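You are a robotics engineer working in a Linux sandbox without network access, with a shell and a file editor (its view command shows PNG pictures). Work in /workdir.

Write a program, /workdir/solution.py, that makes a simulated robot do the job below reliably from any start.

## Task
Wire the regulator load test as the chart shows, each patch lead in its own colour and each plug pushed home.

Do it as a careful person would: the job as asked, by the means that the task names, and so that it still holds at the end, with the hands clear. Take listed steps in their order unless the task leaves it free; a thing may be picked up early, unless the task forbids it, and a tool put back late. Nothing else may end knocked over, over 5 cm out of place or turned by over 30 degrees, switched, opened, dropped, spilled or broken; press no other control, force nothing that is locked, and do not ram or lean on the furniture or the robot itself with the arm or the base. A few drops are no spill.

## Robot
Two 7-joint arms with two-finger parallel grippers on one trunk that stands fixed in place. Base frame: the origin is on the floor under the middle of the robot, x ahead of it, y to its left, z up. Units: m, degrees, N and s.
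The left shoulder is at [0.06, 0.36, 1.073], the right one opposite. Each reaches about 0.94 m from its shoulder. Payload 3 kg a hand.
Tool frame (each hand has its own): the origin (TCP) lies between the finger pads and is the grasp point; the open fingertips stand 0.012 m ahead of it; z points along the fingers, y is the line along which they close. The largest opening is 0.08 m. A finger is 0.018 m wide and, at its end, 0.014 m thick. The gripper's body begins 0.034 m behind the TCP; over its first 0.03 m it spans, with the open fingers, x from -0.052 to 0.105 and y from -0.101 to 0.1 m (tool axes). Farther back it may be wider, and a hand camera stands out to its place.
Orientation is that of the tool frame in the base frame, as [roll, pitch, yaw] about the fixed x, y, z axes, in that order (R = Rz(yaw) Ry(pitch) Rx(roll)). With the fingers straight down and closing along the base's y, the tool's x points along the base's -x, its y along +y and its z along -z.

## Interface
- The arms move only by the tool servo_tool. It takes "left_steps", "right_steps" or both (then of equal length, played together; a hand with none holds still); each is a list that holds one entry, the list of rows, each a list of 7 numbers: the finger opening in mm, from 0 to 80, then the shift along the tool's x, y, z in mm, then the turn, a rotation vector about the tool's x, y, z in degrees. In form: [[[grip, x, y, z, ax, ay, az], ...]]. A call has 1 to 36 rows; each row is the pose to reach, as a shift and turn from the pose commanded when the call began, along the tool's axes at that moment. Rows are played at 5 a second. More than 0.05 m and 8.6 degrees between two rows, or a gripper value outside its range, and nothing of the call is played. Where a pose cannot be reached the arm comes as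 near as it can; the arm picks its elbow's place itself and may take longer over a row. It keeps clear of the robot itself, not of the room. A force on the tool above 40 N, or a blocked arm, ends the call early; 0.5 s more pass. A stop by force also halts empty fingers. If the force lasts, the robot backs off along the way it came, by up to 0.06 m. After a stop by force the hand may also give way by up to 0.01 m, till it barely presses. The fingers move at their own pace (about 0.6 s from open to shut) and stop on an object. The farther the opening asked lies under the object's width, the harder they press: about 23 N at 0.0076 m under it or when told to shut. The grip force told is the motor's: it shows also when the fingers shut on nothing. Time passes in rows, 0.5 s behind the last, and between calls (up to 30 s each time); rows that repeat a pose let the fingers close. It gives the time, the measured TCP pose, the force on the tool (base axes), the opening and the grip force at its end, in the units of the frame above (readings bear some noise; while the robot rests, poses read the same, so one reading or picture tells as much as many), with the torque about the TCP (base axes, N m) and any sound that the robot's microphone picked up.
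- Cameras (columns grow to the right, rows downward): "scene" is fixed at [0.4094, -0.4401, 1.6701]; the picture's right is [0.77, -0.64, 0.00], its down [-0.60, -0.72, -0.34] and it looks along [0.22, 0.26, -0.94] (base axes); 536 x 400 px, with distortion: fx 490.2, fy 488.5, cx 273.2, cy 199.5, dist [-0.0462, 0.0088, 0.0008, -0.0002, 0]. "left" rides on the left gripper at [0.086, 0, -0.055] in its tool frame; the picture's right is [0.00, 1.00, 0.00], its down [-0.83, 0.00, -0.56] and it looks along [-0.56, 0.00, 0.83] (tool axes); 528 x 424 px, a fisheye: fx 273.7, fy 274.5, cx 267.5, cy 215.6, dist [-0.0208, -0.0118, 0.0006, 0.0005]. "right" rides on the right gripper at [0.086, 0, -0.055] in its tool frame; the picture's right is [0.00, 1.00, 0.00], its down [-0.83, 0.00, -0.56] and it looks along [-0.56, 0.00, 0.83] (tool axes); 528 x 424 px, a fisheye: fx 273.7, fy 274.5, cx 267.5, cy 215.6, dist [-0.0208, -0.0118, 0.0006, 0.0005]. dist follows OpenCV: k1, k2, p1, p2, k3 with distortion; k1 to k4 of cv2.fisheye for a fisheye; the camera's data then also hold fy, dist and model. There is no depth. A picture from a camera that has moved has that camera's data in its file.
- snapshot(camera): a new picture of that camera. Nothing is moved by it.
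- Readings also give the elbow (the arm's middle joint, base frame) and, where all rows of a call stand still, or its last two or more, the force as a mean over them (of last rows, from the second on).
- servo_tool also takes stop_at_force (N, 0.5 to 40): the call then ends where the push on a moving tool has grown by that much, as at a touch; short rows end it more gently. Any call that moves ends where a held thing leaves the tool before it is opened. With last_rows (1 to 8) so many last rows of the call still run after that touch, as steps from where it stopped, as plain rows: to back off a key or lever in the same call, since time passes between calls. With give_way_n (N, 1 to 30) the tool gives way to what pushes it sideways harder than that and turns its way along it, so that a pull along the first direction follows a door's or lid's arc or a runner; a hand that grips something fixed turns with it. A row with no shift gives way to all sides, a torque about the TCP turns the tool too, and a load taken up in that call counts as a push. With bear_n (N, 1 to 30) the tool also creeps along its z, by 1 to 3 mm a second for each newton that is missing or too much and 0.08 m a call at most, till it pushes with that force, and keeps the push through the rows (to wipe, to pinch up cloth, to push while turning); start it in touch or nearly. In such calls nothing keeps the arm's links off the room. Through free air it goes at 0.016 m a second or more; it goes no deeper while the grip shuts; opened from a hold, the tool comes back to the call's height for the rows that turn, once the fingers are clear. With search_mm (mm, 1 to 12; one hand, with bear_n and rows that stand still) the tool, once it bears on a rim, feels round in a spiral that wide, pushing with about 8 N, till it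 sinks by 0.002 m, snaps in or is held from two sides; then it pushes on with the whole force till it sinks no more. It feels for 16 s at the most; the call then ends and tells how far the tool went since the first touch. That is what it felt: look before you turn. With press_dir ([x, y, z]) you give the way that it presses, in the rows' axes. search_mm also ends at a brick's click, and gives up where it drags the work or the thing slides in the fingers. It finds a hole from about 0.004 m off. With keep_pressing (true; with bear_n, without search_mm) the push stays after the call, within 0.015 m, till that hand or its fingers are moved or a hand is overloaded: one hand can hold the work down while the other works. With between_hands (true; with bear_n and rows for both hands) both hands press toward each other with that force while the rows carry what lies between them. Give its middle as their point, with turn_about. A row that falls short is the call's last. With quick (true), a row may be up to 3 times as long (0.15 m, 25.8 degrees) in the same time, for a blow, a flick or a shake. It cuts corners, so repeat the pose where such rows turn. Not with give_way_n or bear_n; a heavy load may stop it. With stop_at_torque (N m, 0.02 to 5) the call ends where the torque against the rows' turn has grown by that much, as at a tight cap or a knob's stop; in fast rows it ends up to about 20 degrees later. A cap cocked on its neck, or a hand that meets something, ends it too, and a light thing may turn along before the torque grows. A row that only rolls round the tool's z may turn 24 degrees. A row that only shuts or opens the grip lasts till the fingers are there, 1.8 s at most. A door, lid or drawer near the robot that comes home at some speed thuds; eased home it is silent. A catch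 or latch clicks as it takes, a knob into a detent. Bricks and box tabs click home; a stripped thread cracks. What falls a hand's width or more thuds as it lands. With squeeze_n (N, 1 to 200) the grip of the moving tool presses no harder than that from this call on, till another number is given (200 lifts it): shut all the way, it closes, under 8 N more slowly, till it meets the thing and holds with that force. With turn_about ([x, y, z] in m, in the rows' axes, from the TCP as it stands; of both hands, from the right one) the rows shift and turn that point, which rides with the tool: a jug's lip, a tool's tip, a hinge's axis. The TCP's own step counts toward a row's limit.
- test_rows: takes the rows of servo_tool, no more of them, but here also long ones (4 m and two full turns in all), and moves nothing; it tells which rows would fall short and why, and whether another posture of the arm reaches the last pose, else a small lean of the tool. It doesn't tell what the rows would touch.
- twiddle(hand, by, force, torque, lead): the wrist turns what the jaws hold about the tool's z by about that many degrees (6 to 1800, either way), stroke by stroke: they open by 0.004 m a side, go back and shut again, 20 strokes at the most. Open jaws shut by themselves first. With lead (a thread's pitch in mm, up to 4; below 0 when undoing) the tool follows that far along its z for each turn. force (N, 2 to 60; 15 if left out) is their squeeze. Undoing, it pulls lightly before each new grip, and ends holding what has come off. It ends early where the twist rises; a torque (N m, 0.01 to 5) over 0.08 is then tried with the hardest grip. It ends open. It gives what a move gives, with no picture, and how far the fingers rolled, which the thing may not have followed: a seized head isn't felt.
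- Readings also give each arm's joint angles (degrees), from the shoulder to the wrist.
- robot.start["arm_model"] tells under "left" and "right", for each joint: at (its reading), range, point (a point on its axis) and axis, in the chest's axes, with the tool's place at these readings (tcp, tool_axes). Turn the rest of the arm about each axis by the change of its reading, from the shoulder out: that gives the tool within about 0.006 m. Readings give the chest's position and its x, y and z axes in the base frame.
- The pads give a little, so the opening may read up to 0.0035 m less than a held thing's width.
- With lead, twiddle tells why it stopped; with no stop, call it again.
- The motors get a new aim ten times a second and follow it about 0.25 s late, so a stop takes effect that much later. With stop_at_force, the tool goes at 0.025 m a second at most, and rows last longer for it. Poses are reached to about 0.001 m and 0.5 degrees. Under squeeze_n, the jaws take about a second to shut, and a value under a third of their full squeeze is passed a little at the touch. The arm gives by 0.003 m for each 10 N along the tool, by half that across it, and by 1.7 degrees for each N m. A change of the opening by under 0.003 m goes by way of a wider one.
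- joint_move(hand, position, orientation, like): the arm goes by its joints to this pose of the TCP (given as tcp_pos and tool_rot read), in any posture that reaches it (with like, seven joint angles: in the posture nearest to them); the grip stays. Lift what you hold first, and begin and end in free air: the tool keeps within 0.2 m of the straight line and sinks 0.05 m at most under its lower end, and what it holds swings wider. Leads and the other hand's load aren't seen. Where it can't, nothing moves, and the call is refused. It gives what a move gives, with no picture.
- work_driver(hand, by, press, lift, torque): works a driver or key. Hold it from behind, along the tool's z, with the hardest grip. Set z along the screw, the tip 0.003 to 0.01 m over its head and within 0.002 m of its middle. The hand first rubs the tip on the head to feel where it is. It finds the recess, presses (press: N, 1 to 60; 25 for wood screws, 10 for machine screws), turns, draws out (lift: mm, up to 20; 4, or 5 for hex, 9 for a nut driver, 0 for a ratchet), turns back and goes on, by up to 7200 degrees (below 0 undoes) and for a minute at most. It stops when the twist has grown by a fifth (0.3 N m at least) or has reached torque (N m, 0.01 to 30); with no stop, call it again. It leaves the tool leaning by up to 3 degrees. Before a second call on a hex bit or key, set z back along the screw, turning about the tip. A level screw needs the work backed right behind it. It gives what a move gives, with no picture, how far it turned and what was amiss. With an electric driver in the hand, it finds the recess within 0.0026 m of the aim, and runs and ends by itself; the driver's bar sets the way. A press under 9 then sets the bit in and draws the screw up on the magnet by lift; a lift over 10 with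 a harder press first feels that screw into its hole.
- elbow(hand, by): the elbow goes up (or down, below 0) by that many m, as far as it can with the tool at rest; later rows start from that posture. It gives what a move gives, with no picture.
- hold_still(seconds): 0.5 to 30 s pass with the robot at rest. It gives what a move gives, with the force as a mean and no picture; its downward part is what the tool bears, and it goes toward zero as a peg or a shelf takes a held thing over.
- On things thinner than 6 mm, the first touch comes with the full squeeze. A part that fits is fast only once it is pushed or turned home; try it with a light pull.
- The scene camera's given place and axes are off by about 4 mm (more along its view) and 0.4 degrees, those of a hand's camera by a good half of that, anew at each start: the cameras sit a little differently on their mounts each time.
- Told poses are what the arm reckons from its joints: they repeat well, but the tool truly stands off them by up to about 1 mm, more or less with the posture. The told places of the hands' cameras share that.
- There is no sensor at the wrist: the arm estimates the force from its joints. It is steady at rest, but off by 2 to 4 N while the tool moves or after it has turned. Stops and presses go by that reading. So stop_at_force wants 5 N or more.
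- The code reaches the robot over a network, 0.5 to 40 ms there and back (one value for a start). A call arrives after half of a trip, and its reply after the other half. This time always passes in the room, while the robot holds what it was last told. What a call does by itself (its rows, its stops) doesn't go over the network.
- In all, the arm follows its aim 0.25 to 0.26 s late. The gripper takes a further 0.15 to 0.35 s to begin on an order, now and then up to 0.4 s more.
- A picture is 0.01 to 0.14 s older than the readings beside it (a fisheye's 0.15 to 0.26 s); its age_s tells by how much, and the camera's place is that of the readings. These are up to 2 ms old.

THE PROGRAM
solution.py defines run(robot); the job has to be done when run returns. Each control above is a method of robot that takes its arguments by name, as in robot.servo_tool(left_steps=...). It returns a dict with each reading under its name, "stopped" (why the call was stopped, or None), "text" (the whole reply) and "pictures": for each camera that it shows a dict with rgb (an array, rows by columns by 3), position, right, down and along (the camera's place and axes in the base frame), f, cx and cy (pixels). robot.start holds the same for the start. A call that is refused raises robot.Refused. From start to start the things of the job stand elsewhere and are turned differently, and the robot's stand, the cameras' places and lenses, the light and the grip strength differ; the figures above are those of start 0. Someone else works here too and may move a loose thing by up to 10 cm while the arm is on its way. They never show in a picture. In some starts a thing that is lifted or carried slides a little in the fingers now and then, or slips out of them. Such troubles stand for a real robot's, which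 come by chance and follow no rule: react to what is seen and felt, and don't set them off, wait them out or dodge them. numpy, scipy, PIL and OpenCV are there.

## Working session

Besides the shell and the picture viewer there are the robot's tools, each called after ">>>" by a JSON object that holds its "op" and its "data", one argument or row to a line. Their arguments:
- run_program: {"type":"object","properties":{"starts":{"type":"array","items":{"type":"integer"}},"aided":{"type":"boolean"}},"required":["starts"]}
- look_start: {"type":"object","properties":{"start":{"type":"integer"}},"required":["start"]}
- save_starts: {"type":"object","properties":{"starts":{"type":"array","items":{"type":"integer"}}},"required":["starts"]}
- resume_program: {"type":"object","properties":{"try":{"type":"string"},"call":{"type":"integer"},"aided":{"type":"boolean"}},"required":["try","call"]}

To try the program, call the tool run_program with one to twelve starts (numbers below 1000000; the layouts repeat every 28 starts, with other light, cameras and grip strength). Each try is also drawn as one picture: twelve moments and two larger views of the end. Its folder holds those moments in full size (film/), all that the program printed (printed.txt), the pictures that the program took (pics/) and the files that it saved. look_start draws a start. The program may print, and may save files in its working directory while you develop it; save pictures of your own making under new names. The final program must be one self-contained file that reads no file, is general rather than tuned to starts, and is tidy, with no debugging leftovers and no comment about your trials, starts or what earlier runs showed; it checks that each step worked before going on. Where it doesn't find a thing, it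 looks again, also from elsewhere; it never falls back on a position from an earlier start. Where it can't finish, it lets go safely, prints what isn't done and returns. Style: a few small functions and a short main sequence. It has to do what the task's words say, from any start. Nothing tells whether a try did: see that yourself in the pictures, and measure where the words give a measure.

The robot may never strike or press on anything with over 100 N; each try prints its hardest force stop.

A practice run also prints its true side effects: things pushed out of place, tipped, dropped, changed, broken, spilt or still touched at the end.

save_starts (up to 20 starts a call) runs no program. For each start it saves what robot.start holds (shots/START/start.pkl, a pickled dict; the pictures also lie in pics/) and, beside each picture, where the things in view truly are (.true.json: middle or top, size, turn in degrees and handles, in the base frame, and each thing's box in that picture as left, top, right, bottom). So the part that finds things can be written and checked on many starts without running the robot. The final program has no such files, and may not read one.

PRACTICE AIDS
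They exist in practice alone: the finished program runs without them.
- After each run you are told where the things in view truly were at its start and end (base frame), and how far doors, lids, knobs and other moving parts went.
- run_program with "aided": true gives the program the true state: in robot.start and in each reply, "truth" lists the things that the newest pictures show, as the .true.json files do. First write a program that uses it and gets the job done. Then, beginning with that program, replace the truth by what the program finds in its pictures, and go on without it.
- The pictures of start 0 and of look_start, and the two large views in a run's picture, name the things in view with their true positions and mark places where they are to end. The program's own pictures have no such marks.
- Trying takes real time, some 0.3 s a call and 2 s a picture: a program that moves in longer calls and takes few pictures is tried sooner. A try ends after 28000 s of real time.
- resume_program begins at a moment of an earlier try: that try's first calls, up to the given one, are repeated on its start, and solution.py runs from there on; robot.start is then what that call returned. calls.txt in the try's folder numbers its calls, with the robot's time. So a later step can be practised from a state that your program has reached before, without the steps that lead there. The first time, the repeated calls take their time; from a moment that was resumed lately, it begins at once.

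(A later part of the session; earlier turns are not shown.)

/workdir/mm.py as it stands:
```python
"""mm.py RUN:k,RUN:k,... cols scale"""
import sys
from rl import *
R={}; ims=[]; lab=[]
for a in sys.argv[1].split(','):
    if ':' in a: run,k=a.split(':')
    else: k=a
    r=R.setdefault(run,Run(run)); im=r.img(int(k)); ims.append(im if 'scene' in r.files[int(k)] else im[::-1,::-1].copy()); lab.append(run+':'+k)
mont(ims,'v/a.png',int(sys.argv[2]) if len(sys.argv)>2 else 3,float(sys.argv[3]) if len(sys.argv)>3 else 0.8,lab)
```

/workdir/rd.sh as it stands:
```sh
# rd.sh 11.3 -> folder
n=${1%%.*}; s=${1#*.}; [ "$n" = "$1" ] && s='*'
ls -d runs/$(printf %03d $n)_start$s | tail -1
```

>>> {"op": "run_program", "data": {
  "starts": [108,128,135,137,126,141,143,145,148,151,152,153],
  "aided": true
}}

```text
start 108: the program ran to its end; ended at 1780 s after 1168 calls; force stops 0; side effects: none; picture: runs/026_start108/film.png
truly, at the start (base frame, m): yellow patch lead middle [0.56, 0.052, 0.753]; yellow patch plug middle [0.479, 0.106, 0.756], turned -111.0 degrees; yellow patch plug middle [0.464, 0.065, 0.756], turned -111.0 degrees; green patch lead middle [0.581, -0.089, 0.753]; green patch plug middle [0.491, -0.058, 0.756], turned -96.0 degrees; green patch plug middle [0.487, -0.102, 0.756], turned -96.0 degrees; black patch lead middle [0.602, -0.221, 0.77]; black patch plug middle [0.565, -0.18, 0.756], turned -118.0 degrees; black patch plug middle [0.544, -0.219, 0.756], turned -120.0 degrees; red patch lead middle [0.551, -0.239, 0.753]; red patch plug middle [0.473, -0.18, 0.756], turned -89.0 degrees; red patch plug middle [0.473, -0.224, 0.756], turned -89.0 degrees; blue patch lead middle [0.579, -0.401, 0.753]; blue patch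 plug middle [0.49, -0.403, 0.756], turned -89.0 degrees; blue patch plug middle [0.491, -0.447, 0.756], turned -89.0 degrees; fuse pack middle [0.66, 0.225, 0.758], turned -4.0 degrees
truly, at the end (base frame, m): yellow patch lead middle [0.657, -0.119, 0.829]; yellow patch plug middle [0.664, -0.01, 0.799], turned 134.0 degrees; yellow patch plug middle [0.664, -0.171, 0.799], turned -91.0 degrees; green patch lead middle [0.655, -0.301, 0.803]; green patch plug middle [0.664, -0.291, 0.799], turned -90.0 degrees; green patch plug middle [0.664, -0.35, 0.799], turned 46.0 degrees; black patch lead middle [0.672, -0.171, 0.81]; black patch plug middle [0.664, -0.211, 0.799], turned -65.0 degrees; black patch plug middle [0.664, -0.112, 0.799], turned -45.0 degrees; red patch lead middle [0.706, -0.036, 0.843]; red patch plug middle [0.664, 0.03, 0.799], turned -135.0 degrees; red patch plug middle [0.664, -0.072, 0.799], turned -91.0 degrees; blue patch lead middle [0.66, -0.321, 0.82]; blue patch plug middle [0.664, -0.251, 0.799], turned -90.0 degrees; blue patch plug middle [0.664, -0.39, 0.799], turned 0.0 degrees; brown kit box inner wall middle [0.437, 0.43, 0.751], turned to 0.0 degrees (shut 90.0, open 0.0)
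truly, parts that move: brown kit box inner wall turns from 90 (shut) to 0 (open) degrees: 0 at the start, 0 to 0 on the way, 0 at the end; brown kit box wall top turns from 90 (shut) to 0 (open) degrees: -0 at the start, -0 to -0 on the way, -0 at the end
SUM z [] 10
SUM cpu 273 calls 1168 pics 126 bla+ bla- bla- bla- bla- bla- bla+ red+ red+ yel+ yel+ gre+ gre+ blu+ blu+

start 128: the program ran to its end; ended at 1613 s after 1018 calls; force stops 2, the hardest at 40 N; side effects: none; picture: runs/026_start128/film.png
truly, at the start (base frame, m): yellow patch lead middle [0.634, 0.004, 0.753]; yellow patch plug middle [0.537, 0.01, 0.756], turned -81.0 degrees; yellow patch plug middle [0.544, -0.034, 0.756], turned -81.0 degrees; green patch lead middle [0.657, -0.105, 0.753]; green patch plug middle [0.564, -0.074, 0.756], turned -95.0 degrees; green patch plug middle [0.56, -0.118, 0.756], turned -95.0 degrees; black patch lead middle [0.703, -0.161, 0.761]; black patch plug middle [0.651, -0.148, 0.756], turned -85.0 degrees; black patch plug middle [0.655, -0.191, 0.756], turned -85.0 degrees; red patch lead middle [0.621, -0.311, 0.753]; red patch plug middle [0.556, -0.238, 0.756], turned -126.0 degrees; red patch plug middle [0.531, -0.273, 0.756], turned -126.0 degrees; blue patch lead middle [0.677, -0.404, 0.753]; blue patch plug middle [0.583, -0.428, 0.756], turned -63.0 degrees; blue patch plug middle [0.603, -0.467, 0.756], turned -63.0 degrees; logic analyser middle [0.64, 0.23, 0.758], turned 7.0 degrees
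truly, at the end (base frame, m): yellow patch lead middle [0.756, -0.108, 0.822]; yellow patch plug middle [0.764, -0.01, 0.799], turned 134.0 degrees; yellow patch plug middle [0.764, -0.171, 0.799], turned -90.0 degrees; green patch lead middle [0.757, -0.356, 0.815]; green patch plug middle [0.764, -0.35, 0.799], turned -135.0 degrees; green patch plug middle [0.764, -0.291, 0.799], turned -45.0 degrees; black patch lead middle [0.768, -0.151, 0.851]; black patch plug middle [0.764, -0.112, 0.799], turned -90.0 degrees; black patch plug middle [0.764, -0.211, 0.799], turned -90.0 degrees; red patch lead middle [0.812, -0.027, 0.846]; red patch plug middle [0.764, 0.03, 0.799], turned -90.0 degrees; red patch plug middle [0.764, -0.072, 0.799], turned -44.0 degrees; blue patch lead middle [0.807, -0.324, 0.861]; blue patch plug middle [0.764, -0.251, 0.799], turned -92.0 degrees; blue patch plug middle [0.764, -0.39, 0.799], turned -64.0 degrees; brown kit box inner wall middle [0.537, 0.43, 0.751], turned to 0.0 degrees (shut 90.0, open 0.0)
truly, parts that move: brown kit box inner wall turns from 90 (shut) to 0 (open) degrees: 0 at the start, 0 to 0 on the way, 0 at the end
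SUM z [] 10
SUM cpu 247 calls 1018 pics 127 bla+ bla- bla- bla- bla- bla- bla+ red+ red+ yel+ yel+ gre- gre- gre- gre+ gre+ blu+ blu+

start 135: the program ran to its end; ended at 1003 s after 682 calls; force stops 0; side effects: none; picture: runs/026_start135/film.png
truly, at the start (base frame, m): yellow patch lead middle [0.633, 0.021, 0.753]; yellow patch plug middle [0.575, 0.1, 0.756], turned -128.0 degrees; yellow patch plug middle [0.548, 0.065, 0.756], turned -128.0 degrees; green patch lead middle [0.617, -0.045, 0.753]; green patch plug middle [0.531, 0.0, 0.756], turned -105.0 degrees; green patch plug middle [0.52, -0.043, 0.756], turned -105.0 degrees; black patch lead middle [0.579, -0.084, 0.754]; black patch plug middle [0.488, -0.118, 0.756], turned -56.0 degrees; black patch plug middle [0.512, -0.154, 0.756], turned -57.0 degrees; red patch lead middle [0.644, -0.263, 0.753]; red patch plug middle [0.56, -0.237, 0.756], turned -86.0 degrees; red patch plug middle [0.562, -0.28, 0.756], turned -86.0 degrees; blue patch lead middle [0.664, -0.347, 0.766]; blue patch plug middle [0.616, -0.336, 0.756], turned -82.0 degrees; blue patch plug middle [0.622, -0.379, 0.756], turned -82.0 degrees; logic analyser middle [0.59, 0.23, 0.758], turned 7.0 degrees
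truly, at the end (base frame, m): yellow patch lead middle [0.708, -0.113, 0.827]; yellow patch plug middle [0.714, -0.01, 0.799], turned 89.0 degrees; yellow patch plug middle [0.714, -0.171, 0.799], turned -90.0 degrees; green patch lead middle [0.724, -0.297, 0.823]; green patch plug middle [0.714, -0.291, 0.799], turned -90.0 degrees; green patch plug middle [0.714, -0.35, 0.799], turned 90.0 degrees; black patch lead middle [0.765, -0.159, 0.84]; black patch plug middle [0.714, -0.112, 0.799], turned -134.0 degrees; black patch plug middle [0.714, -0.211, 0.799], turned -90.0 degrees; red patch lead middle [0.726, -0.036, 0.816]; red patch plug middle [0.714, 0.03, 0.799], turned -179.0 degrees; red patch plug middle [0.714, -0.072, 0.799], turned -90.0 degrees; blue patch lead middle [0.728, -0.301, 0.845]; blue patch plug middle [0.714, -0.251, 0.799], turned -90.0 degrees; blue patch plug middle [0.714, -0.39, 0.799], turned -135.0 degrees; brown kit box inner wall middle [0.487, 0.43, 0.751], turned to 0.0 degrees (shut 90.0, open 0.0)
truly, parts that move: brown kit box inner wall turns from 90 (shut) to 0 (open) degrees: 0 at the start, 0 to 0 on the way, 0 at the end
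SUM z [] 10
SUM cpu 85 calls 682 pics 82 bla+ bla+ red- red- red+ red+ yel+ yel+ gre+ gre+ blu+ blu+

start 137: the program ran to its end; ended at 977 s after 659 calls; force stops 0; side effects: none; picture: runs/026_start137/film.png
truly, at the start (base frame, m): yellow patch lead middle [0.643, -0.036, 0.753]; yellow patch plug middle [0.582, 0.042, 0.756], turned -112.0 degrees; yellow patch plug middle [0.565, 0.002, 0.756], turned -112.0 degrees; green patch lead middle [0.689, -0.22, 0.778]; green patch plug middle [0.606, -0.183, 0.756], turned -98.0 degrees; green patch plug middle [0.599, -0.227, 0.756], turned -98.0 degrees; black patch lead middle [0.604, -0.18, 0.753]; black patch plug middle [0.507, -0.179, 0.756], turned -78.0 degrees; black patch plug middle [0.516, -0.222, 0.756], turned -78.0 degrees; red patch lead middle [0.654, -0.322, 0.753]; red patch plug middle [0.577, -0.312, 0.756], turned -78.0 degrees; red patch plug middle [0.586, -0.356, 0.756], turned -78.0 degrees; blue patch lead middle [0.641, -0.487, 0.753]; blue patch plug middle [0.573, -0.418, 0.756], turned -123.0 degrees; blue patch plug middle [0.549, -0.455, 0.756], turned -123.0 degrees; logic analyser middle [0.59, 0.18, 0.758], turned 7.0 degrees
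truly, at the end (base frame, m): yellow patch lead middle [0.705, -0.159, 0.825]; yellow patch plug middle [0.714, -0.06, 0.799], turned 134.0 degrees; yellow patch plug middle [0.714, -0.221, 0.799], turned -90.0 degrees; green patch lead middle [0.725, -0.35, 0.821]; green patch plug middle [0.714, -0.341, 0.799], turned -45.0 degrees; green patch plug middle [0.714, -0.4, 0.799], turned 0.0 degrees; black patch lead middle [0.764, -0.207, 0.854]; black patch plug middle [0.714, -0.162, 0.799], turned -133.0 degrees; black patch plug middle [0.714, -0.261, 0.799], turned -90.0 degrees; red patch lead middle [0.754, -0.082, 0.85]; red patch plug middle [0.714, -0.02, 0.799], turned -178.0 degrees; red patch plug middle [0.714, -0.122, 0.799], turned -90.0 degrees; blue patch lead middle [0.752, -0.367, 0.869]; blue patch plug middle [0.714, -0.301, 0.799], turned -90.0 degrees; blue patch plug middle [0.714, -0.44, 0.799], turned -89.0 degrees; brown kit box left front ear middle [0.531, 0.491, 0.751], turned to -0.0 degrees (shut 90.0, open 0.0)
truly, parts that move: brown kit box left front ear turns from 90 (shut) to 0 (open) degrees: -0 at the start, -0 to -0 on the way, -0 at the end
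SUM z [] 10
SUM cpu 80 calls 659 pics 74 bla+ bla+ red+ red+ yel+ yel+ gre+ gre+ blu+ blu+

start 126: the program ran to its end; ended at 1008 s after 677 calls; force stops 0; side effects: none; picture: runs/026_start126/film.png
truly, at the start (base frame, m): yellow patch lead middle [0.632, 0.114, 0.753]; yellow patch plug middle [0.545, 0.07, 0.756], turned -50.0 degrees; yellow patch plug middle [0.574, 0.037, 0.756], turned -50.0 degrees; green patch lead middle [0.639, -0.074, 0.753]; green patch plug middle [0.549, -0.045, 0.756], turned -77.0 degrees; green patch plug middle [0.559, -0.088, 0.756], turned -77.0 degrees; black patch lead middle [0.606, -0.216, 0.753]; black patch plug middle [0.53, -0.156, 0.756], turned -115.0 degrees; black patch plug middle [0.511, -0.196, 0.756], turned -115.0 degrees; red patch lead middle [0.595, -0.307, 0.753]; red patch plug middle [0.511, -0.257, 0.756], turned -108.0 degrees; red patch plug middle [0.498, -0.298, 0.756], turned -108.0 degrees; blue patch lead middle [0.695, -0.442, 0.782]; blue patch plug middle [0.641, -0.372, 0.756], turned -119.0 degrees; blue patch plug middle [0.62, -0.41, 0.756], turned -119.0 degrees; logic analyser middle [0.59, 0.23, 0.758], turned 7.0 degrees
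truly, at the end (base frame, m): yellow patch lead middle [0.699, -0.107, 0.826]; yellow patch plug middle [0.714, -0.01, 0.799], turned 87.0 degrees; yellow patch plug middle [0.714, -0.171, 0.799], turned -90.0 degrees; green patch lead middle [0.724, -0.297, 0.821]; green patch plug middle [0.714, -0.291, 0.799], turned -90.0 degrees; green patch plug middle [0.714, -0.35, 0.799], turned 128.0 degrees; black patch lead middle [0.757, -0.157, 0.868]; black patch plug middle [0.714, -0.112, 0.799], turned -89.0 degrees; black patch plug middle [0.714, -0.211, 0.799], turned -91.0 degrees; red patch lead middle [0.763, -0.026, 0.84]; red patch plug middle [0.714, 0.03, 0.799], turned -89.0 degrees; red patch plug middle [0.714, -0.072, 0.799], turned -45.0 degrees; blue patch lead middle [0.702, -0.329, 0.818]; blue patch plug middle [0.714, -0.251, 0.799], turned 180.0 degrees; blue patch plug middle [0.714, -0.39, 0.799], turned -89.0 degrees; brown kit box inner wall middle [0.487, 0.43, 0.751], turned to 0.0 degrees (shut 90.0, open 0.0)
truly, parts that move: brown kit box inner wall turns from 90 (shut) to 0 (open) degrees: 0 at the start, 0 to 0 on the way, 0 at the end
SUM z [] 10
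SUM cpu 83 calls 677 pics 78 bla+ bla+ red+ red+ yel+ yel+ gre+ gre+ blu+ blu- blu+

start 141: the program ran to its end; ended at 1044 s after 707 calls; force stops 0; side effects: none; picture: runs/026_start141/film.png
truly, at the start (base frame, m): yellow patch lead middle [0.562, 0.053, 0.753]; yellow patch plug middle [0.472, 0.091, 0.756], turned -100.0 degrees; yellow patch plug middle [0.465, 0.048, 0.756], turned -100.0 degrees; green patch lead middle [0.603, -0.082, 0.753]; green patch plug middle [0.535, -0.041, 0.756], turned -104.0 degrees; green patch plug middle [0.524, -0.084, 0.756], turned -104.0 degrees; black patch lead middle [0.604, -0.253, 0.755]; black patch plug middle [0.544, -0.267, 0.756], turned -101.0 degrees; black patch plug middle [0.535, -0.31, 0.756], turned -101.0 degrees; red patch lead middle [0.546, -0.316, 0.753]; red patch plug middle [0.474, -0.251, 0.756], turned -119.0 degrees; red patch plug middle [0.452, -0.29, 0.756], turned -119.0 degrees; blue patch lead middle [0.592, -0.413, 0.767]; blue patch plug middle [0.522, -0.37, 0.756], turned -113.0 degrees; blue patch plug middle [0.505, -0.411, 0.756], turned -113.0 degrees; logic analyser middle [0.54, 0.23, 0.758], turned 7.0 degrees
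truly, at the end (base frame, m): yellow patch lead middle [0.661, -0.118, 0.837]; yellow patch plug middle [0.664, -0.01, 0.799], turned 90.0 degrees; yellow patch plug middle [0.664, -0.171, 0.799], turned -90.0 degrees; green patch lead middle [0.672, -0.293, 0.818]; green patch plug middle [0.664, -0.291, 0.799], turned -89.0 degrees; green patch plug middle [0.664, -0.35, 0.799], turned 49.0 degrees; black patch lead middle [0.664, -0.14, 0.823]; black patch plug middle [0.664, -0.112, 0.799], turned -90.0 degrees; black patch plug middle [0.664, -0.211, 0.799], turned -44.0 degrees; red patch lead middle [0.664, -0.058, 0.833]; red patch plug middle [0.664, 0.03, 0.799], turned 47.0 degrees; red patch plug middle [0.664, -0.072, 0.799], turned -90.0 degrees; blue patch lead middle [0.672, -0.318, 0.842]; blue patch plug middle [0.664, -0.251, 0.799], turned -91.0 degrees; blue patch plug middle [0.664, -0.39, 0.799], turned -90.0 degrees; brown kit box inner wall middle [0.437, 0.43, 0.751], turned to 0.0 degrees (shut 90.0, open 0.0)
truly, parts that move: brown kit box inner wall turns from 90 (shut) to 0 (open) degrees: 0 at the start, 0 to 0 on the way, 0 at the end
SUM z [] 10
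SUM cpu 79 calls 707 pics 78 bla+ bla+ red+ red+ yel+ yel+ gre+ gre+ blu+ blu+

start 143: the program ran to its end; ended at 921 s after 629 calls; force stops 0; side effects: none; picture: runs/026_start143/film.png
truly, at the start (base frame, m): yellow patch lead middle [0.635, 0.006, 0.753]; yellow patch plug middle [0.569, 0.078, 0.756], turned -124.0 degrees; yellow patch plug middle [0.544, 0.042, 0.756], turned -124.0 degrees; green patch lead middle [0.622, -0.075, 0.753]; green patch plug middle [0.535, -0.031, 0.756], turned -104.0 degrees; green patch plug middle [0.525, -0.074, 0.756], turned -104.0 degrees; black patch lead middle [0.702, -0.17, 0.758]; black patch plug middle [0.614, -0.135, 0.756], turned -77.0 degrees; black patch plug middle [0.624, -0.178, 0.756], turned -77.0 degrees; red patch lead middle [0.629, -0.178, 0.753]; red patch plug middle [0.531, -0.18, 0.756], turned -76.0 degrees; red patch plug middle [0.542, -0.223, 0.756], turned -76.0 degrees; blue patch lead middle [0.726, -0.502, 0.753]; blue patch plug middle [0.651, -0.44, 0.756], turned -116.0 degrees; blue patch plug middle [0.631, -0.48, 0.756], turned -116.0 degrees; logic analyser middle [0.64, 0.23, 0.758], turned 7.0 degrees
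truly, at the end (base frame, m): yellow patch lead middle [0.755, -0.106, 0.818]; yellow patch plug middle [0.764, -0.01, 0.799], turned 135.0 degrees; yellow patch plug middle [0.764, -0.171, 0.799], turned -91.0 degrees; green patch lead middle [0.816, -0.325, 0.847]; green patch plug middle [0.764, -0.291, 0.799], turned -90.0 degrees; green patch plug middle [0.764, -0.35, 0.799], turned -45.0 degrees; black patch lead middle [0.789, -0.187, 0.872]; black patch plug middle [0.764, -0.112, 0.799], turned -90.0 degrees; black patch plug middle [0.764, -0.211, 0.799], turned -90.0 degrees; red patch lead middle [0.764, -0.045, 0.814]; red patch plug middle [0.764, 0.03, 0.799], turned 90.0 degrees; red patch plug middle [0.764, -0.072, 0.799], turned -90.0 degrees; blue patch lead middle [0.809, -0.318, 0.851]; blue patch plug middle [0.764, -0.251, 0.799], turned -90.0 degrees; blue patch plug middle [0.764, -0.39, 0.8], turned -45.0 degrees; brown kit box inner wall middle [0.537, 0.43, 0.751], turned to 0.0 degrees (shut 90.0, open 0.0)
truly, parts that move: brown kit box inner wall turns from 90 (shut) to 0 (open) degrees: 0 at the start, 0 to 0 on the way, 0 at the end
SUM z [0.8] 10
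SUM cpu 76 calls 629 pics 74 bla+ bla+ red+ red+ yel+ yel+ gre+ gre+ blu+ blu+

start 145: the program ran to its end; ended at 1047 s after 679 calls; force stops 0; side effects: none; picture: runs/026_start145/film.png
truly, at the start (base frame, m): yellow patch lead middle [0.614, 0.003, 0.756]; yellow patch plug middle [0.573, 0.022, 0.756], turned -96.0 degrees; yellow patch plug middle [0.568, -0.022, 0.756], turned -96.0 degrees; green patch lead middle [0.618, -0.113, 0.757]; green patch plug middle [0.573, -0.109, 0.756], turned -82.0 degrees; green patch plug middle [0.58, -0.153, 0.756], turned -82.0 degrees; black patch lead middle [0.558, -0.249, 0.754]; black patch plug middle [0.475, -0.196, 0.756], turned -110.0 degrees; black patch plug middle [0.463, -0.238, 0.756], turned -109.0 degrees; red patch lead middle [0.564, -0.299, 0.754]; red patch plug middle [0.474, -0.295, 0.756], turned -78.0 degrees; red patch plug middle [0.466, -0.324, 0.756], turned -84.0 degrees; blue patch lead middle [0.555, -0.51, 0.753]; blue patch plug middle [0.492, -0.435, 0.756], turned -127.0 degrees; blue patch plug middle [0.466, -0.471, 0.756], turned -127.0 degrees; logic analyser middle [0.54, 0.18, 0.758], turned 7.0 degrees
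truly, at the end (base frame, m): yellow patch lead middle [0.668, -0.138, 0.846]; yellow patch plug middle [0.664, -0.06, 0.799], turned -135.0 degrees; yellow patch plug middle [0.664, -0.221, 0.799], turned -90.0 degrees; green patch lead middle [0.671, -0.367, 0.845]; green patch plug middle [0.664, -0.341, 0.799], turned -89.0 degrees; green patch plug middle [0.664, -0.4, 0.799], turned 46.0 degrees; black patch lead middle [0.715, -0.208, 0.846]; black patch plug middle [0.664, -0.162, 0.799], turned -139.0 degrees; black patch plug middle [0.664, -0.261, 0.799], turned -88.0 degrees; red patch lead middle [0.655, -0.084, 0.817]; red patch plug middle [0.664, -0.02, 0.799], turned -135.0 degrees; red patch plug middle [0.664, -0.122, 0.799], turned 91.0 degrees; blue patch lead middle [0.672, -0.386, 0.844]; blue patch plug middle [0.664, -0.301, 0.799], turned -90.0 degrees; blue patch plug middle [0.664, -0.44, 0.799], turned 1.0 degrees; brown kit box left front ear middle [0.481, 0.491, 0.751], turned to -0.0 degrees (shut 90.0, open 0.0)
truly, parts that move: brown kit box left front ear turns from 90 (shut) to 0 (open) degrees: -0 at the start, -0 to -0 on the way, -0 at the end
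SUM z [] 10
SUM cpu 78 calls 679 pics 75 bla+ bla+ red+ red+ yel+ yel+ gre+ gre+ blu+ blu+

start 148: the program ran to its end; ended at 890 s after 597 calls; force stops 0; side effects: none; picture: runs/026_start148/film.png
truly, at the start (base frame, m): yellow patch lead middle [0.743, 0.104, 0.753]; yellow patch plug middle [0.651, 0.134, 0.756], turned -96.0 degrees; yellow patch plug middle [0.646, 0.09, 0.756], turned -96.0 degrees; green patch lead middle [0.662, -0.123, 0.753]; green patch plug middle [0.592, -0.058, 0.756], turned -124.0 degrees; green patch plug middle [0.567, -0.095, 0.756], turned -124.0 degrees; black patch lead middle [0.684, -0.19, 0.753]; black patch plug middle [0.611, -0.138, 0.756], turned -94.0 degrees; black patch plug middle [0.608, -0.182, 0.756], turned -94.0 degrees; red patch lead middle [0.643, -0.208, 0.756]; red patch plug middle [0.545, -0.23, 0.756], turned -56.0 degrees; red patch plug middle [0.57, -0.266, 0.756], turned -56.0 degrees; blue patch lead middle [0.626, -0.453, 0.753]; blue patch plug middle [0.547, -0.397, 0.756], turned -112.0 degrees; blue patch plug middle [0.53, -0.438, 0.756], turned -112.0 degrees; logic analyser middle [0.64, 0.23, 0.758], turned 7.0 degrees
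truly, at the end (base frame, m): yellow patch lead middle [0.759, -0.116, 0.828]; yellow patch plug middle [0.764, -0.01, 0.799], turned 55.0 degrees; yellow patch plug middle [0.764, -0.171, 0.799], turned -90.0 degrees; green patch lead middle [0.814, -0.321, 0.856]; green patch plug middle [0.764, -0.291, 0.799], turned -90.0 degrees; green patch plug middle [0.764, -0.35, 0.799], turned -45.0 degrees; black patch lead middle [0.795, -0.162, 0.821]; black patch plug middle [0.764, -0.112, 0.799], turned -90.0 degrees; black patch plug middle [0.764, -0.211, 0.799], turned 46.0 degrees; red patch lead middle [0.812, -0.023, 0.854]; red patch plug middle [0.764, 0.03, 0.799], turned -135.0 degrees; red patch plug middle [0.764, -0.072, 0.799], turned -90.0 degrees; blue patch lead middle [0.808, -0.317, 0.859]; blue patch plug middle [0.764, -0.251, 0.799], turned -89.0 degrees; blue patch plug middle [0.764, -0.39, 0.799], turned -45.0 degrees; brown kit box inner wall middle [0.537, 0.43, 0.751], turned to 0.0 degrees (shut 90.0, open 0.0)
truly, parts that move: brown kit box inner wall turns from 90 (shut) to 0 (open) degrees: 0 at the start, 0 to 0 on the way, 0 at the end
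SUM z [] 10
SUM cpu 77 calls 597 pics 74 bla+ bla+ red+ red+ yel+ yel+ gre+ gre+ blu+ blu+

start 151: the program ran to its end; ended at 2401 s after 1468 calls; force stops 1, the hardest at 40 N; side effects: lt blue lead a is still touched; picture: runs/026_start151/film.png
truly, at the start (base frame, m): yellow patch lead middle [0.576, -0.09, 0.753]; yellow patch plug middle [0.481, -0.063, 0.756], turned -83.0 degrees; yellow patch plug middle [0.486, -0.107, 0.756], turned -83.0 degrees; green patch lead middle [0.597, -0.185, 0.753]; green patch plug middle [0.52, -0.148, 0.756], turned -100.0 degrees; green patch plug middle [0.512, -0.191, 0.756], turned -100.0 degrees; black patch lead middle [0.52, -0.231, 0.753]; black patch plug middle [0.424, -0.206, 0.756], turned -83.0 degrees; black patch plug middle [0.429, -0.25, 0.756], turned -83.0 degrees; red patch lead middle [0.571, -0.379, 0.753]; red patch plug middle [0.482, -0.338, 0.756], turned -101.0 degrees; red patch plug middle [0.473, -0.381, 0.756], turned -101.0 degrees; blue patch lead middle [0.603, -0.497, 0.76]; blue patch plug middle [0.554, -0.471, 0.756], turned -88.0 degrees; blue patch plug middle [0.555, -0.515, 0.756], turned -88.0 degrees; logic analyser middle [0.54, 0.13, 0.758], turned 7.0 degrees
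truly, at the end (base frame, m): yellow patch lead middle [0.661, -0.212, 0.831]; yellow patch plug middle [0.664, -0.11, 0.8], turned 135.0 degrees; yellow patch plug middle [0.664, -0.271, 0.799], turned -90.0 degrees; green patch lead middle [0.676, -0.39, 0.822]; green patch plug middle [0.664, -0.391, 0.799], turned -90.0 degrees; green patch plug middle [0.664, -0.45, 0.799], turned 90.0 degrees; black patch lead middle [0.711, -0.268, 0.827]; black patch plug middle [0.664, -0.212, 0.799], turned -136.0 degrees; black patch plug middle [0.664, -0.311, 0.799], turned -90.0 degrees; red patch lead middle [0.662, -0.148, 0.814]; red patch plug middle [0.664, -0.07, 0.799], turned 90.0 degrees; red patch plug middle [0.664, -0.172, 0.799], turned -92.0 degrees; blue patch lead middle [0.644, -0.517, 0.813]; blue patch plug middle [0.664, -0.49, 0.817], turned -90.0 degrees; blue patch plug middle [0.627, -0.472, 0.756], turned -177.0 degrees; wiring chart middle [0.933, -0.289, 0.883], turned -87.0 degrees
truly, parts that move: brown kit box left front ear turns from 90 (shut) to 0 (open) degrees: -0 at the start, -0 to -0 on the way, -0 at the end
SUM crash Traceback (most recent call last):
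  File "solution.py", line 1321, in run
    try: _run(_P)
         ~~~~^^^^
  File "solution.py", line 1252, in run
    wire(hand, bench)
    ~~~~^^^^^^^^^^^^^
  File "solution.py", line 1232, in wire
    attempt(start_over if tries[colour] == 6 else advance, hand, bench, colour)
    ~~~~~~~^^^^^^^^^^^^^^^^^^^^^^^^^^^^^^^^^^^^^^^^^^^^^^^^^^^^^^^^^^^^^^^^^^^^
  File "solution.py", line 1220, in attempt
    step(hand, bench, colour, *details)
    ~~~~^^^^^^^^^^^^^^^^^^^^^^^^^^^^^^^
  File "solution.py", line 1195, in advance
    start_over(hand, bench, colour)
    ~~~~~~~~~~^^^^^^^^^^^^^^^^^^^^^
  File "solution.py", line 1205, in start_over
    plug_in(hand, bench, colour, other)
    ~~~~~~~^^^^^^^^^^^^^^^^^^^^^^^^^^^^
  File "solution.py", line 1153, in plug_in
    seat(hand, bench, colour, name)
    ~~~~^^^^^^^^^^^^^^^^^^^^^^^^^^^
  File "solution.py", line 1126, in seat
    if insert(hand, bench, name):
       ~~~~~~^^^^^^^^^^^^^^^^^^^
  File "solution.py", line 1108, in insert
    if find_hole(hand, bench, name):
       ~~~~~~~~~^^^^^^^^^^^^^^^^^^^
  File "solution.py", line 1018, in find_hole
    depths[before] = peck(hand, bench, name, before)
                     ~~~~^^^^^^^^^^^^^^^^^^^^^^^^^^^
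  File "solution.py", line 1010, in peck
    hand.move(hand.pos - 0.011 * UP, step=2, stop_at_force=7)
    ~~~~~~~~~^^^^^^^^^^^^^^^^^^^^^^^^^^^^^^^^^^^^^^^^^^^^^^^^
  File "solution.py", line 595, in move
    stopped = self.play(np.linspace(*rows, count + 1)[1:], **options)
  File "solution.py", line 587, in play
    return self.read(self.robot.servo_tool(**self.steps(rows), **options))
                     ~~~~~~~~~~~~~~~~~~~~~^^^^^^^^^^^^^^^^^^^^^^^^^^^^^^^
  File "solution.py", line 1275, in call
    if s.last["time_s"] > 2400 and name != "snapshot": raise TimeoutError
                                                       ^^^^^^^^^^^^^^^^^^
TimeoutError

SUM z [0.756, 0.8, 0.817] 10
SUM cpu 374 calls 1468 pics 212 bla+ bla+ red+ red+ yel+ yel+ gre- gre+ gre+ blu+ blu- blu- blu- blu- blu- blu- blu- blu- blu- blu- blu-

start 152: the program ran to its end; ended at 1276 s after 858 calls; force stops 0; side effects: none; picture: runs/026_start152/film.png
truly, at the start (base frame, m): yellow patch lead middle [0.608, -0.115, 0.754]; yellow patch plug middle [0.537, -0.041, 0.756], turned -126.0 degrees; yellow patch plug middle [0.529, -0.072, 0.756], turned -135.0 degrees; green patch lead middle [0.586, -0.135, 0.755]; green patch plug middle [0.497, -0.115, 0.757], turned 72.0 degrees; green patch plug middle [0.496, -0.163, 0.756], turned 114.0 degrees; black patch lead middle [0.583, -0.253, 0.753]; black patch plug middle [0.486, -0.254, 0.756], turned -76.0 degrees; black patch plug middle [0.496, -0.297, 0.756], turned -76.0 degrees; red patch lead middle [0.6, -0.368, 0.753]; red patch plug middle [0.508, -0.336, 0.756], turned -96.0 degrees; red patch plug middle [0.504, -0.38, 0.756], turned -96.0 degrees; blue patch lead middle [0.664, -0.442, 0.755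]; blue patch plug middle [0.613, -0.466, 0.756], turned -62.0 degrees; blue patch plug middle [0.633, -0.505, 0.756], turned -62.0 degrees; logic analyser middle [0.59, 0.13, 0.758], turned 7.0 degrees
truly, at the end (base frame, m): yellow patch lead middle [0.704, -0.205, 0.819]; yellow patch plug middle [0.714, -0.11, 0.799], turned 135.0 degrees; yellow patch plug middle [0.714, -0.271, 0.799], turned -90.0 degrees; green patch lead middle [0.717, -0.384, 0.821]; green patch plug middle [0.714, -0.391, 0.799], turned 1.0 degrees; green patch plug middle [0.714, -0.45, 0.799], turned 91.0 degrees; black patch lead middle [0.764, -0.265, 0.84]; black patch plug middle [0.714, -0.212, 0.799], turned -179.0 degrees; black patch plug middle [0.714, -0.311, 0.799], turned -90.0 degrees; red patch lead middle [0.723, -0.146, 0.82]; red patch plug middle [0.714, -0.07, 0.799], turned 135.0 degrees; red patch plug middle [0.714, -0.172, 0.799], turned -90.0 degrees; blue patch lead middle [0.715, -0.396, 0.83]; blue patch plug middle [0.714, -0.351, 0.799], turned -90.0 degrees; blue patch plug middle [0.714, -0.49, 0.799], turned 92.0 degrees; brown kit box left front ear middle [0.531, 0.441, 0.751], turned to -0.0 degrees (shut 90.0, open 0.0)
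truly, parts that move: brown kit box left front ear turns from 90 (shut) to 0 (open) degrees: -0 at the start, -0 to -0 on the way, -0 at the end
SUM z [] 10
SUM cpu 80 calls 858 pics 85 bla+ bla+ red+ red+ yel+ yel+ gre+ gre+ blu+ blu+

start 153: the program ran to its end; ended at 956 s after 650 calls; force stops 1, the hardest at 40 N; side effects: none; picture: runs/026_start153/film.png
truly, at the start (base frame, m): yellow patch lead middle [0.675, 0.115, 0.753]; yellow patch plug middle [0.582, 0.087, 0.756], turned -60.0 degrees; yellow patch plug middle [0.604, 0.049, 0.756], turned -60.0 degrees; green patch lead middle [0.642, -0.14, 0.753]; green patch plug middle [0.568, -0.076, 0.756], turned -118.0 degrees; green patch plug middle [0.549, -0.115, 0.756], turned -115.0 degrees; black patch lead middle [0.619, -0.204, 0.753]; black patch plug middle [0.529, -0.166, 0.756], turned -101.0 degrees; black patch plug middle [0.523, -0.209, 0.756], turned -100.0 degrees; red patch lead middle [0.702, -0.278, 0.761]; red patch plug middle [0.659, -0.244, 0.756], turned -105.0 degrees; red patch plug middle [0.648, -0.286, 0.756], turned -105.0 degrees; blue patch lead middle [0.706, -0.382, 0.753]; blue patch plug middle [0.648, -0.399, 0.756], turned -99.0 degrees; blue patch plug middle [0.641, -0.443, 0.756], turned -99.0 degrees; logic analyser middle [0.64, 0.23, 0.758], turned 7.0 degrees
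truly, at the end (base frame, m): yellow patch lead middle [0.757, -0.113, 0.827]; yellow patch plug middle [0.764, -0.01, 0.799], turned 90.0 degrees; yellow patch plug middle [0.764, -0.171, 0.799], turned -91.0 degrees; green patch lead middle [0.773, -0.297, 0.822]; green patch plug middle [0.764, -0.291, 0.799], turned -90.0 degrees; green patch plug middle [0.764, -0.35, 0.799], turned 90.0 degrees; black patch lead middle [0.813, -0.161, 0.849]; black patch plug middle [0.764, -0.112, 0.799], turned -177.0 degrees; black patch plug middle [0.764, -0.211, 0.799], turned -90.0 degrees; red patch lead middle [0.767, 0.001, 0.855]; red patch plug middle [0.764, 0.03, 0.799], turned -135.0 degrees; red patch plug middle [0.764, -0.072, 0.799], turned -89.0 degrees; blue patch lead middle [0.756, -0.304, 0.824]; blue patch plug middle [0.764, -0.251, 0.799], turned -90.0 degrees; blue patch plug middle [0.764, -0.39, 0.799], turned 90.0 degrees; brown kit box inner wall middle [0.537, 0.43, 0.751], turned to 0.0 degrees (shut 90.0, open 0.0)
truly, parts that move: brown kit box inner wall turns from 90 (shut) to 0 (open) degrees: 0 at the start, 0 to 0 on the way, 0 at the end
SUM z [] 10
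SUM cpu 76 calls 650 pics 74 bla+ bla+ red+ red+ yel+ yel+ gre+ gre+ blu+ blu+
```

```bash
cd /workdir && W=280 python3 at.py 26.151,26.108,26.128,26.153,26.152,26.135,26.126
```

```text
--- 26.151
6 - [43-46] gre R(-139,113,756;2,-2)(-148,88,755;-11,-1) G5.1/g65/l84/t10 C.75 e(1,1,0;p0/0) G4.1/g65/l90/t0 STOP#429:the_force_on_the_tool_passe
10 - [65-78] blu R R(7,-97,816;-120,71) R R(17,-97,806;-136,71) R R(8,-100,815;-173,75) R R(8,-97,812;-135,73) POP H.44(-0.3)/.45(12.3) e(-4,1,1;p78/89) pk0.0,0.1,0.1,0.0,0.0,0.1,0.1,2.1 sea7.3 str6.7 push7:14.7:16S blu:.62/-/-0.2
11 - [79-88] blu R R(-10,-259,766;6,28) R R(-10,-259,765;6,27) R(-16,-255,763;115,19) G6.3/g33/l-79/t10 C.37
12 - [89-93] blu R R(26,-260,800;171,41) G1.3/g26/l38/t10 C.42
13 - [94-105] blu R R R R R(-26,-247,767;89,34) G5.0/g22/l-56/t0 C.5 e(-6,12,13;p45/-3) G1.2/g26/l54/t-10 C.7 e(0,1,-1;p8/8)
14 - [106-107] blu POP H.55(-0.4)/.55(5.6) e(-1,1,0;p90/90) pk7.0 push7:15.8:18S blu:.69/-/-0.4
15 - [108-121] blu R(-42,-81,762;-98,20) R(-39,-82,758;-84,1) R(-39,-81,756;-85,1) R(-39,-81,758;-84,0) R(-37,-84,757;-90,4) R(-38,-81,759;-86,-2) R(-40,-81,758;-93,11) R(-39,-81,758;-84,1) POP H.55(-0.6)/.54(1.7) e(0,1,1;p90/90) pk5.3 push7:15.8:20S blu:.66/-/-0.4
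16 - [122-135] blu R(-38,-201,760;-99,16) R(-36,-202,757;-89,2) R(-41,-201,763;-104,22) R(-37,-202,757;-89,2) R(-36,-201,758;-95,11) R(-35,-204,757;-90,3) R(-40,-200,762;-105,20) R(-36,-203,757;-90,3) POP H.56(0.3)/.56(3.1) e(0,1,0;p87/90) pk6.8 push9:16.0:22S blu:.7/-/-0.2
17 - [136-149] blu R(-44,-83,758;-85,9) R(-44,-83,757;-80,3) R(-43,-83,757;-81,3) R(-43,-83,757;-80,2) R(-41,-86,756;-80,0) R(-42,-83,757;-80,3) R(-44,-83,758;-88,11) R(-44,-83,758;-79,0) POP H.56(-0.4)/.55(-0.6) e(0,1,1;p90/90) pk6.9 push7:15.5:17S blu:.66/-/-0.6
18 - [150-163] blu R(-36,-194,757;-94,5) R(-36,-194,756;-90,1) R(-36,-194,757;-94,5) R(-36,-195,757;-91,2) R(-35,-197,757;-92,3) R(-35,-197,756;-91,2) R(-37,-194,758;-92,3) R(-35,-196,756;-91,2) POP H.54(0.1)/.54(4.2) e(-1,2,0;p86/90) pk1.1,-0.0 sea9.7 push9:15.7:21S blu:.69/-/-0.2
19 - [164-177] blu R(-40,-79,760;-96,16) R(-39,-79,758;-86,2) R(-38,-78,756;-84,-1) R(-39,-79,758;-85,1) R(-37,-80,758;-92,8) R(-38,-79,758;-87,-1) R(-39,-78,758;-93,10) R(-39,-79,758;-85,0) POP H.57(-0.6)/.56(0.0) e(0,1,0;p90/90) pk6.9 push10:15.6:21S blu:.65/-/-0.2
20 - [178-191] blu R(-38,-195,759;-101,15) R(-36,-195,756;-91,1) R(-37,-195,759;-100,14) R(-36,-195,757;-90,1) R(-35,-197,757;-92,4) R(-35,-197,757;-91,3) R(-36,-196,757;-92,2) R(-36,-196,756;-91,2) POP H.55(-0.3)/.55(4.4) e(1,1,0;p90/90) pk6.7 push8:16.0:19S blu:.7/-/-0.2
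21 - [192-211] end bla:.62/-/-0.8 bla:.77/-/-0.6 red:.61/-/-0.2 red:.64/-/-0.2 yel:.51/-/-0.6 yel:.64/-/-0.6 gre:.5/-/1.8 gre:.64/-/1.6 blu:.69/-/0.2 R(-46,-72,756;-80,1) R(-46,-72,756;-78,-1) R(-46,-72,757;-81,3) R(-46,-72,756;-78,-1) R(-46,-73,757;-77,-2) R(-45,-73,756;-78,-2) R(-46
--- 26.108
1 - [13-26] bla R R R R R R R R POP H.62(-0.7)/.62(1.6) e(1,0,0;p88/89) pk6.8 push6:15.7:18S bla:.74/-/-1.0
2 - [27-34] bla R R R R(-5,-72,794;166,29) G3.3/g32/l67/t-10 C.33
3 - [35-38] bla R(-45,-30,768;-105,34) G7.4/g57/l40/t-40 C.46 e(-5,-7,-5;p12/31)
4 - [39-52] bla R R R(-41,-29,762;-92,21) R R R R R POP H.55(-0.5)/.56(5.9) e(2,0,0;p84/90) pk-0.3,-0.5,6.0 push11:14.4:21S bla:.72/-/0.8
5 - [53-54] bla POP H.61(-1.0)/.61(0.5) e(2,0,0;p89/90) pk6.7 push7:15.5:19S bla:.65/-/0.4
11 + [86-97] gre R(-170,121,757;-6,-2)(-175,81,756;-4,-2) G0.0/g22/l42/t50 C.77 e(2,0,0;p0/0) G-0.5/g22/l50/t40 lay H.46(1.9)/.40(0.6) e(0,1,1;p89/87) pk1.1,-0.6 sea11.3 str3.1 push12:15.7:20S gre:.64/-/3.6 POP H.48(11.2)/.48(3.7) e(4,0,0;p90/89) pk-12.8,-12.1,-12.6,-11.6 sea0.6 H.55(
15 - [116-125] end bla:.76/-/-0.6 bla:.7/-/2.8 bla:.62/-/3.4 POP H.58(-0.6)/.60(9.5) e(0,0,0;p80/90) pk0.1,0.2,0.5,0.1,5.8 str4.2 push7:15.7:18S bla:.69/-/0.2 red:.62/-/-0.6 red:.69/-/-0.6 yel:.56/-/-0.8 yel:.67/-/0.0 gre:.54/-/1.2 gre:.51/-/1.6 blu:.7/-/0.2 blu:.65/-/0.0
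--- 26.128
1 - [13-19] bla R R R(-35,10,769;47,19) G3.3/g42/l84/t-20 C.43
2 - [20-33] bla R R R R R R(-10,-18,808;133,68) R R POP H.55(-1.2)/.55(23.5) e(-1,2,1;p90/90) pk6.6 push7:15.3:17S bla:.72/-/-0.8
3 - [34-40] bla R R R(-50,54,775;-152,58) G3.4/g30/l33/t-10 C.19
4 - [41-48] bla R R(-37,75,756;79,5) R R(-52,4,847;-105,76) G0.0/g22/l44/t-30 C.21
5 - [49-50] bla POP H.60(0.4)/.6(5.4) e(0,2,0;p90/90) pk5.8 push11:15.9:22S bla:.72/-/-1.0
11 - [83-86] gre R(-198,88,756;-22,-1)(-197,105,756;-7,-2) G5.1/g65/l93/t0 C.7 e(0,1,0;p0/0) G4.1/g65/l90/t0 STOP#634:the_force_on_the_tool_passe
12 - [87-90] gre R(-196,77,757;-75,-4)(-191,102,757;-58,-5) G1.4/g22/l65/t30 C.7 e(0,0,0;p0/0) G1.2/g22/l60/t30
13 - [91-95] gre R(-185,100,757;-56,-3)(-191,81,756;-71,-1) G2.5/g22/l123/t-30 C.56 e(1,-2,0;p0/0) G2.7/g22/l120/t-30 lay STOP#703:the_force_on_the_tool_passe H.32(-2.6)/.40(-10.3) e(1,2,1;p66/69) lay
18 - [120-126] end bla:.6/-/-2.0 bla:.74/-/-0.4 red:.61/-/0.0 red:.59/-/-0.4 yel:.54/-/-0.2 yel:.6/-/-0.6 gre:.61/-/2.2 gre:.6/-/0.0 blu:.68/-/0.4 blu:.62/-/0.6
--- 26.153
3 + [25-30] red R(-74,181,756;-57,-1) G0.6/g22/l71/t20 C.76 e(0,1,0;p0/0) G-0.1/g22/l70/t20 lay H.47(-7.1)/.41(-2.7) e(0,2,1;p90/90) pk6.7 push11:11.7:23 STOP#258:the_force_on_the_tool_passe push10:15.4:22S red:.68/-/-0.8
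10 - [67-73] end bla:.73/-/0.2 bla:.76/-/0.0 red:.62/-/-0.2 red:.67/-/-0.2 yel:.57/-/-0.4 yel:.64/-/0.4 gre:.54/-/2.2 gre:.62/-/2.0 blu:.64/-/0.6 blu:.64/-/0.8
--- 26.152
8 + [55-66] blu R(-79,-223,756;28,0)(-100,-185,756;27,-2) G0.4/g22/l62/t30 C.77 e(3,0,0;p0/0) G-0.1/g22/l70/t20 lay H.6(2.6)/.54(2.8) e(2,1,1;p90/84) pk0.6,6.3 push10:14.8:18S blu:.57/-/2.0 POP H.57(2.3)/.56(6.7) e(2,0,0;p90/90) pk6.7 push7:15.8:17S blu:.57/-/3.6 POP H.58(2.0)/.57(2.
10 - [73-84] end bla:.77/-/0.4 bla:.78/-/0.0 red:.64/-/0.0 red:.6/-/0.0 yel:.52/-/-0.4 yel:.6/-/0.4 gre:.61/-/1.4 gre:.67/-/1.6 blu:.59/-/3.8 blu:.56/-/3.0 POP H.52(3.6)/.53(-1.2) e(2,0,1;p88/88) pk0.9,0.8,-0.5 push7:15.2:19S blu:.57/-/2.4 POP H.53(3.7)/.51(22.8) e(2,0,1;p90/88) pk-0.
--- 26.135
2 - [19-22] red R(-161,-89,757;9,0)(-149,-101,756;1,-1) G3.1/g27/l60/t30 C.68 e(2,-2,0;p0/0) G3.8/g34/l50/t40
3 - [23-26] red R(-146,-101,756;-10,-1)(-163,-83,756;3,-1) G1.7/g22/l91/t0 C.73 e(1,-1,0;p0/0) G1.0/g22/l90/t0
12 - [75-81] end bla:.72/-/0.2 bla:.76/-/-0.4 red:.62/-/-0.2 red:.66/-/-0.2 yel:.52/-/-0.6 yel:.62/-/0.0 gre:.59/-/2.0 gre:.64/-/1.8 blu:.68/-/0.6 blu:.63/-/0.2
--- 26.126
9 - [61-64] blu R(-59,-167,756;-106,1) G7.7/g41/l-78/t-10 C.79 e(-1,0,0;p0/0) G7.3/g61/l-80/t-10 lay
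11 - [71-77] end bla:.76/-/-0.2 bla:.79/-/-0.4 red:.64/-/-0.6 red:.69/-/-0.6 yel:.58/-/-1.0 yel:.61/-/-0.2 gre:.56/-/1.4 gre:.65/-/1.6 blu:.71/-/0.0 blu:.58/-/-0.2
```

```bash
cd /workdir && W=900 python3 at.py 26.152,26.108 | grep -E "^(---|8|10|11) "; python3 mm.py 26.151:59,63,64,78,107,121,26.108:12,26,52,26.128:12,33,50 4 0.85
```

```text
--- 26.152
8 + [55-66] blu R(-79,-223,756;28,0)(-100,-185,756;27,-2) G0.4/g22/l62/t30 C.77 e(3,0,0;p0/0) G-0.1/g22/l70/t20 lay H.6(2.6)/.54(2.8) e(2,1,1;p90/84) pk0.6,6.3 push10:14.8:18S blu:.57/-/2.0 POP H.57(2.3)/.56(6.7) e(2,0,0;p90/90) pk6.7 push7:15.8:17S blu:.57/-/3.6 POP H.58(2.0)/.57(2.5) e(3,0,0;p90/90) pk6.5 push11:16.9:22S blu:.67/-/3.6 POP H.55(0.3)/.55(4.4) e(3,0,1;p86/89) pk0.8,-0.7 sea8.8 push7:15.0:18S blu:.57/-/1.0
10 - [73-84] end bla:.77/-/0.4 bla:.78/-/0.0 red:.64/-/0.0 red:.6/-/0.0 yel:.52/-/-0.4 yel:.6/-/0.4 gre:.61/-/1.4 gre:.67/-/1.6 blu:.59/-/3.8 blu:.56/-/3.0 POP H.52(3.6)/.53(-1.2) e(2,0,1;p88/88) pk0.9,0.8,-0.5 push7:15.2:19S blu:.57/-/2.4 POP H.53(3.7)/.51(22.8) e(2,0,1;p90/88) pk-0.5,1.1 sea8.5 push11:14.9:24S blu:.57/-/1.2 blu:.66/-/0.4
--- 26.108
11 + [86-97] gre R(-170,121,757;-6,-2)(-175,81,756;-4,-2) G0.0/g22/l42/t50 C.77 e(2,0,0;p0/0) G-0.5/g22/l50/t40 lay H.46(1.9)/.40(0.6) e(0,1,1;p89/87) pk1.1,-0.6 sea11.3 str3.1 push12:15.7:20S gre:.64/-/3.6 POP H.48(11.2)/.48(3.7) e(4,0,0;p90/89) pk-12.8,-12.1,-12.6,-11.6 sea0.6 H.55(-0.2)/.54(4.5) e(4,1,0;p90/89) pk-7.6,-7.3,-7.7,-8.2 sea10.3 str-4.4 push10:16.0:20S gre:.6/-/3.2 POP H.50(7.2)/.49(3.6) e(3,1,0;p90/89) pk-5.2,-5.4,-5.9,-5.1,-5.3,-5.7,-5.5,-5.6,-6.2 sea-0.1 H.54(-0.1)/.53(2.6) e(4,1,0;p90/89) pk0.0,-0.2,-0.1,1.1 sea10.5 str-3.2 push5:15.8:16S gre:.61/-/1.0
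```

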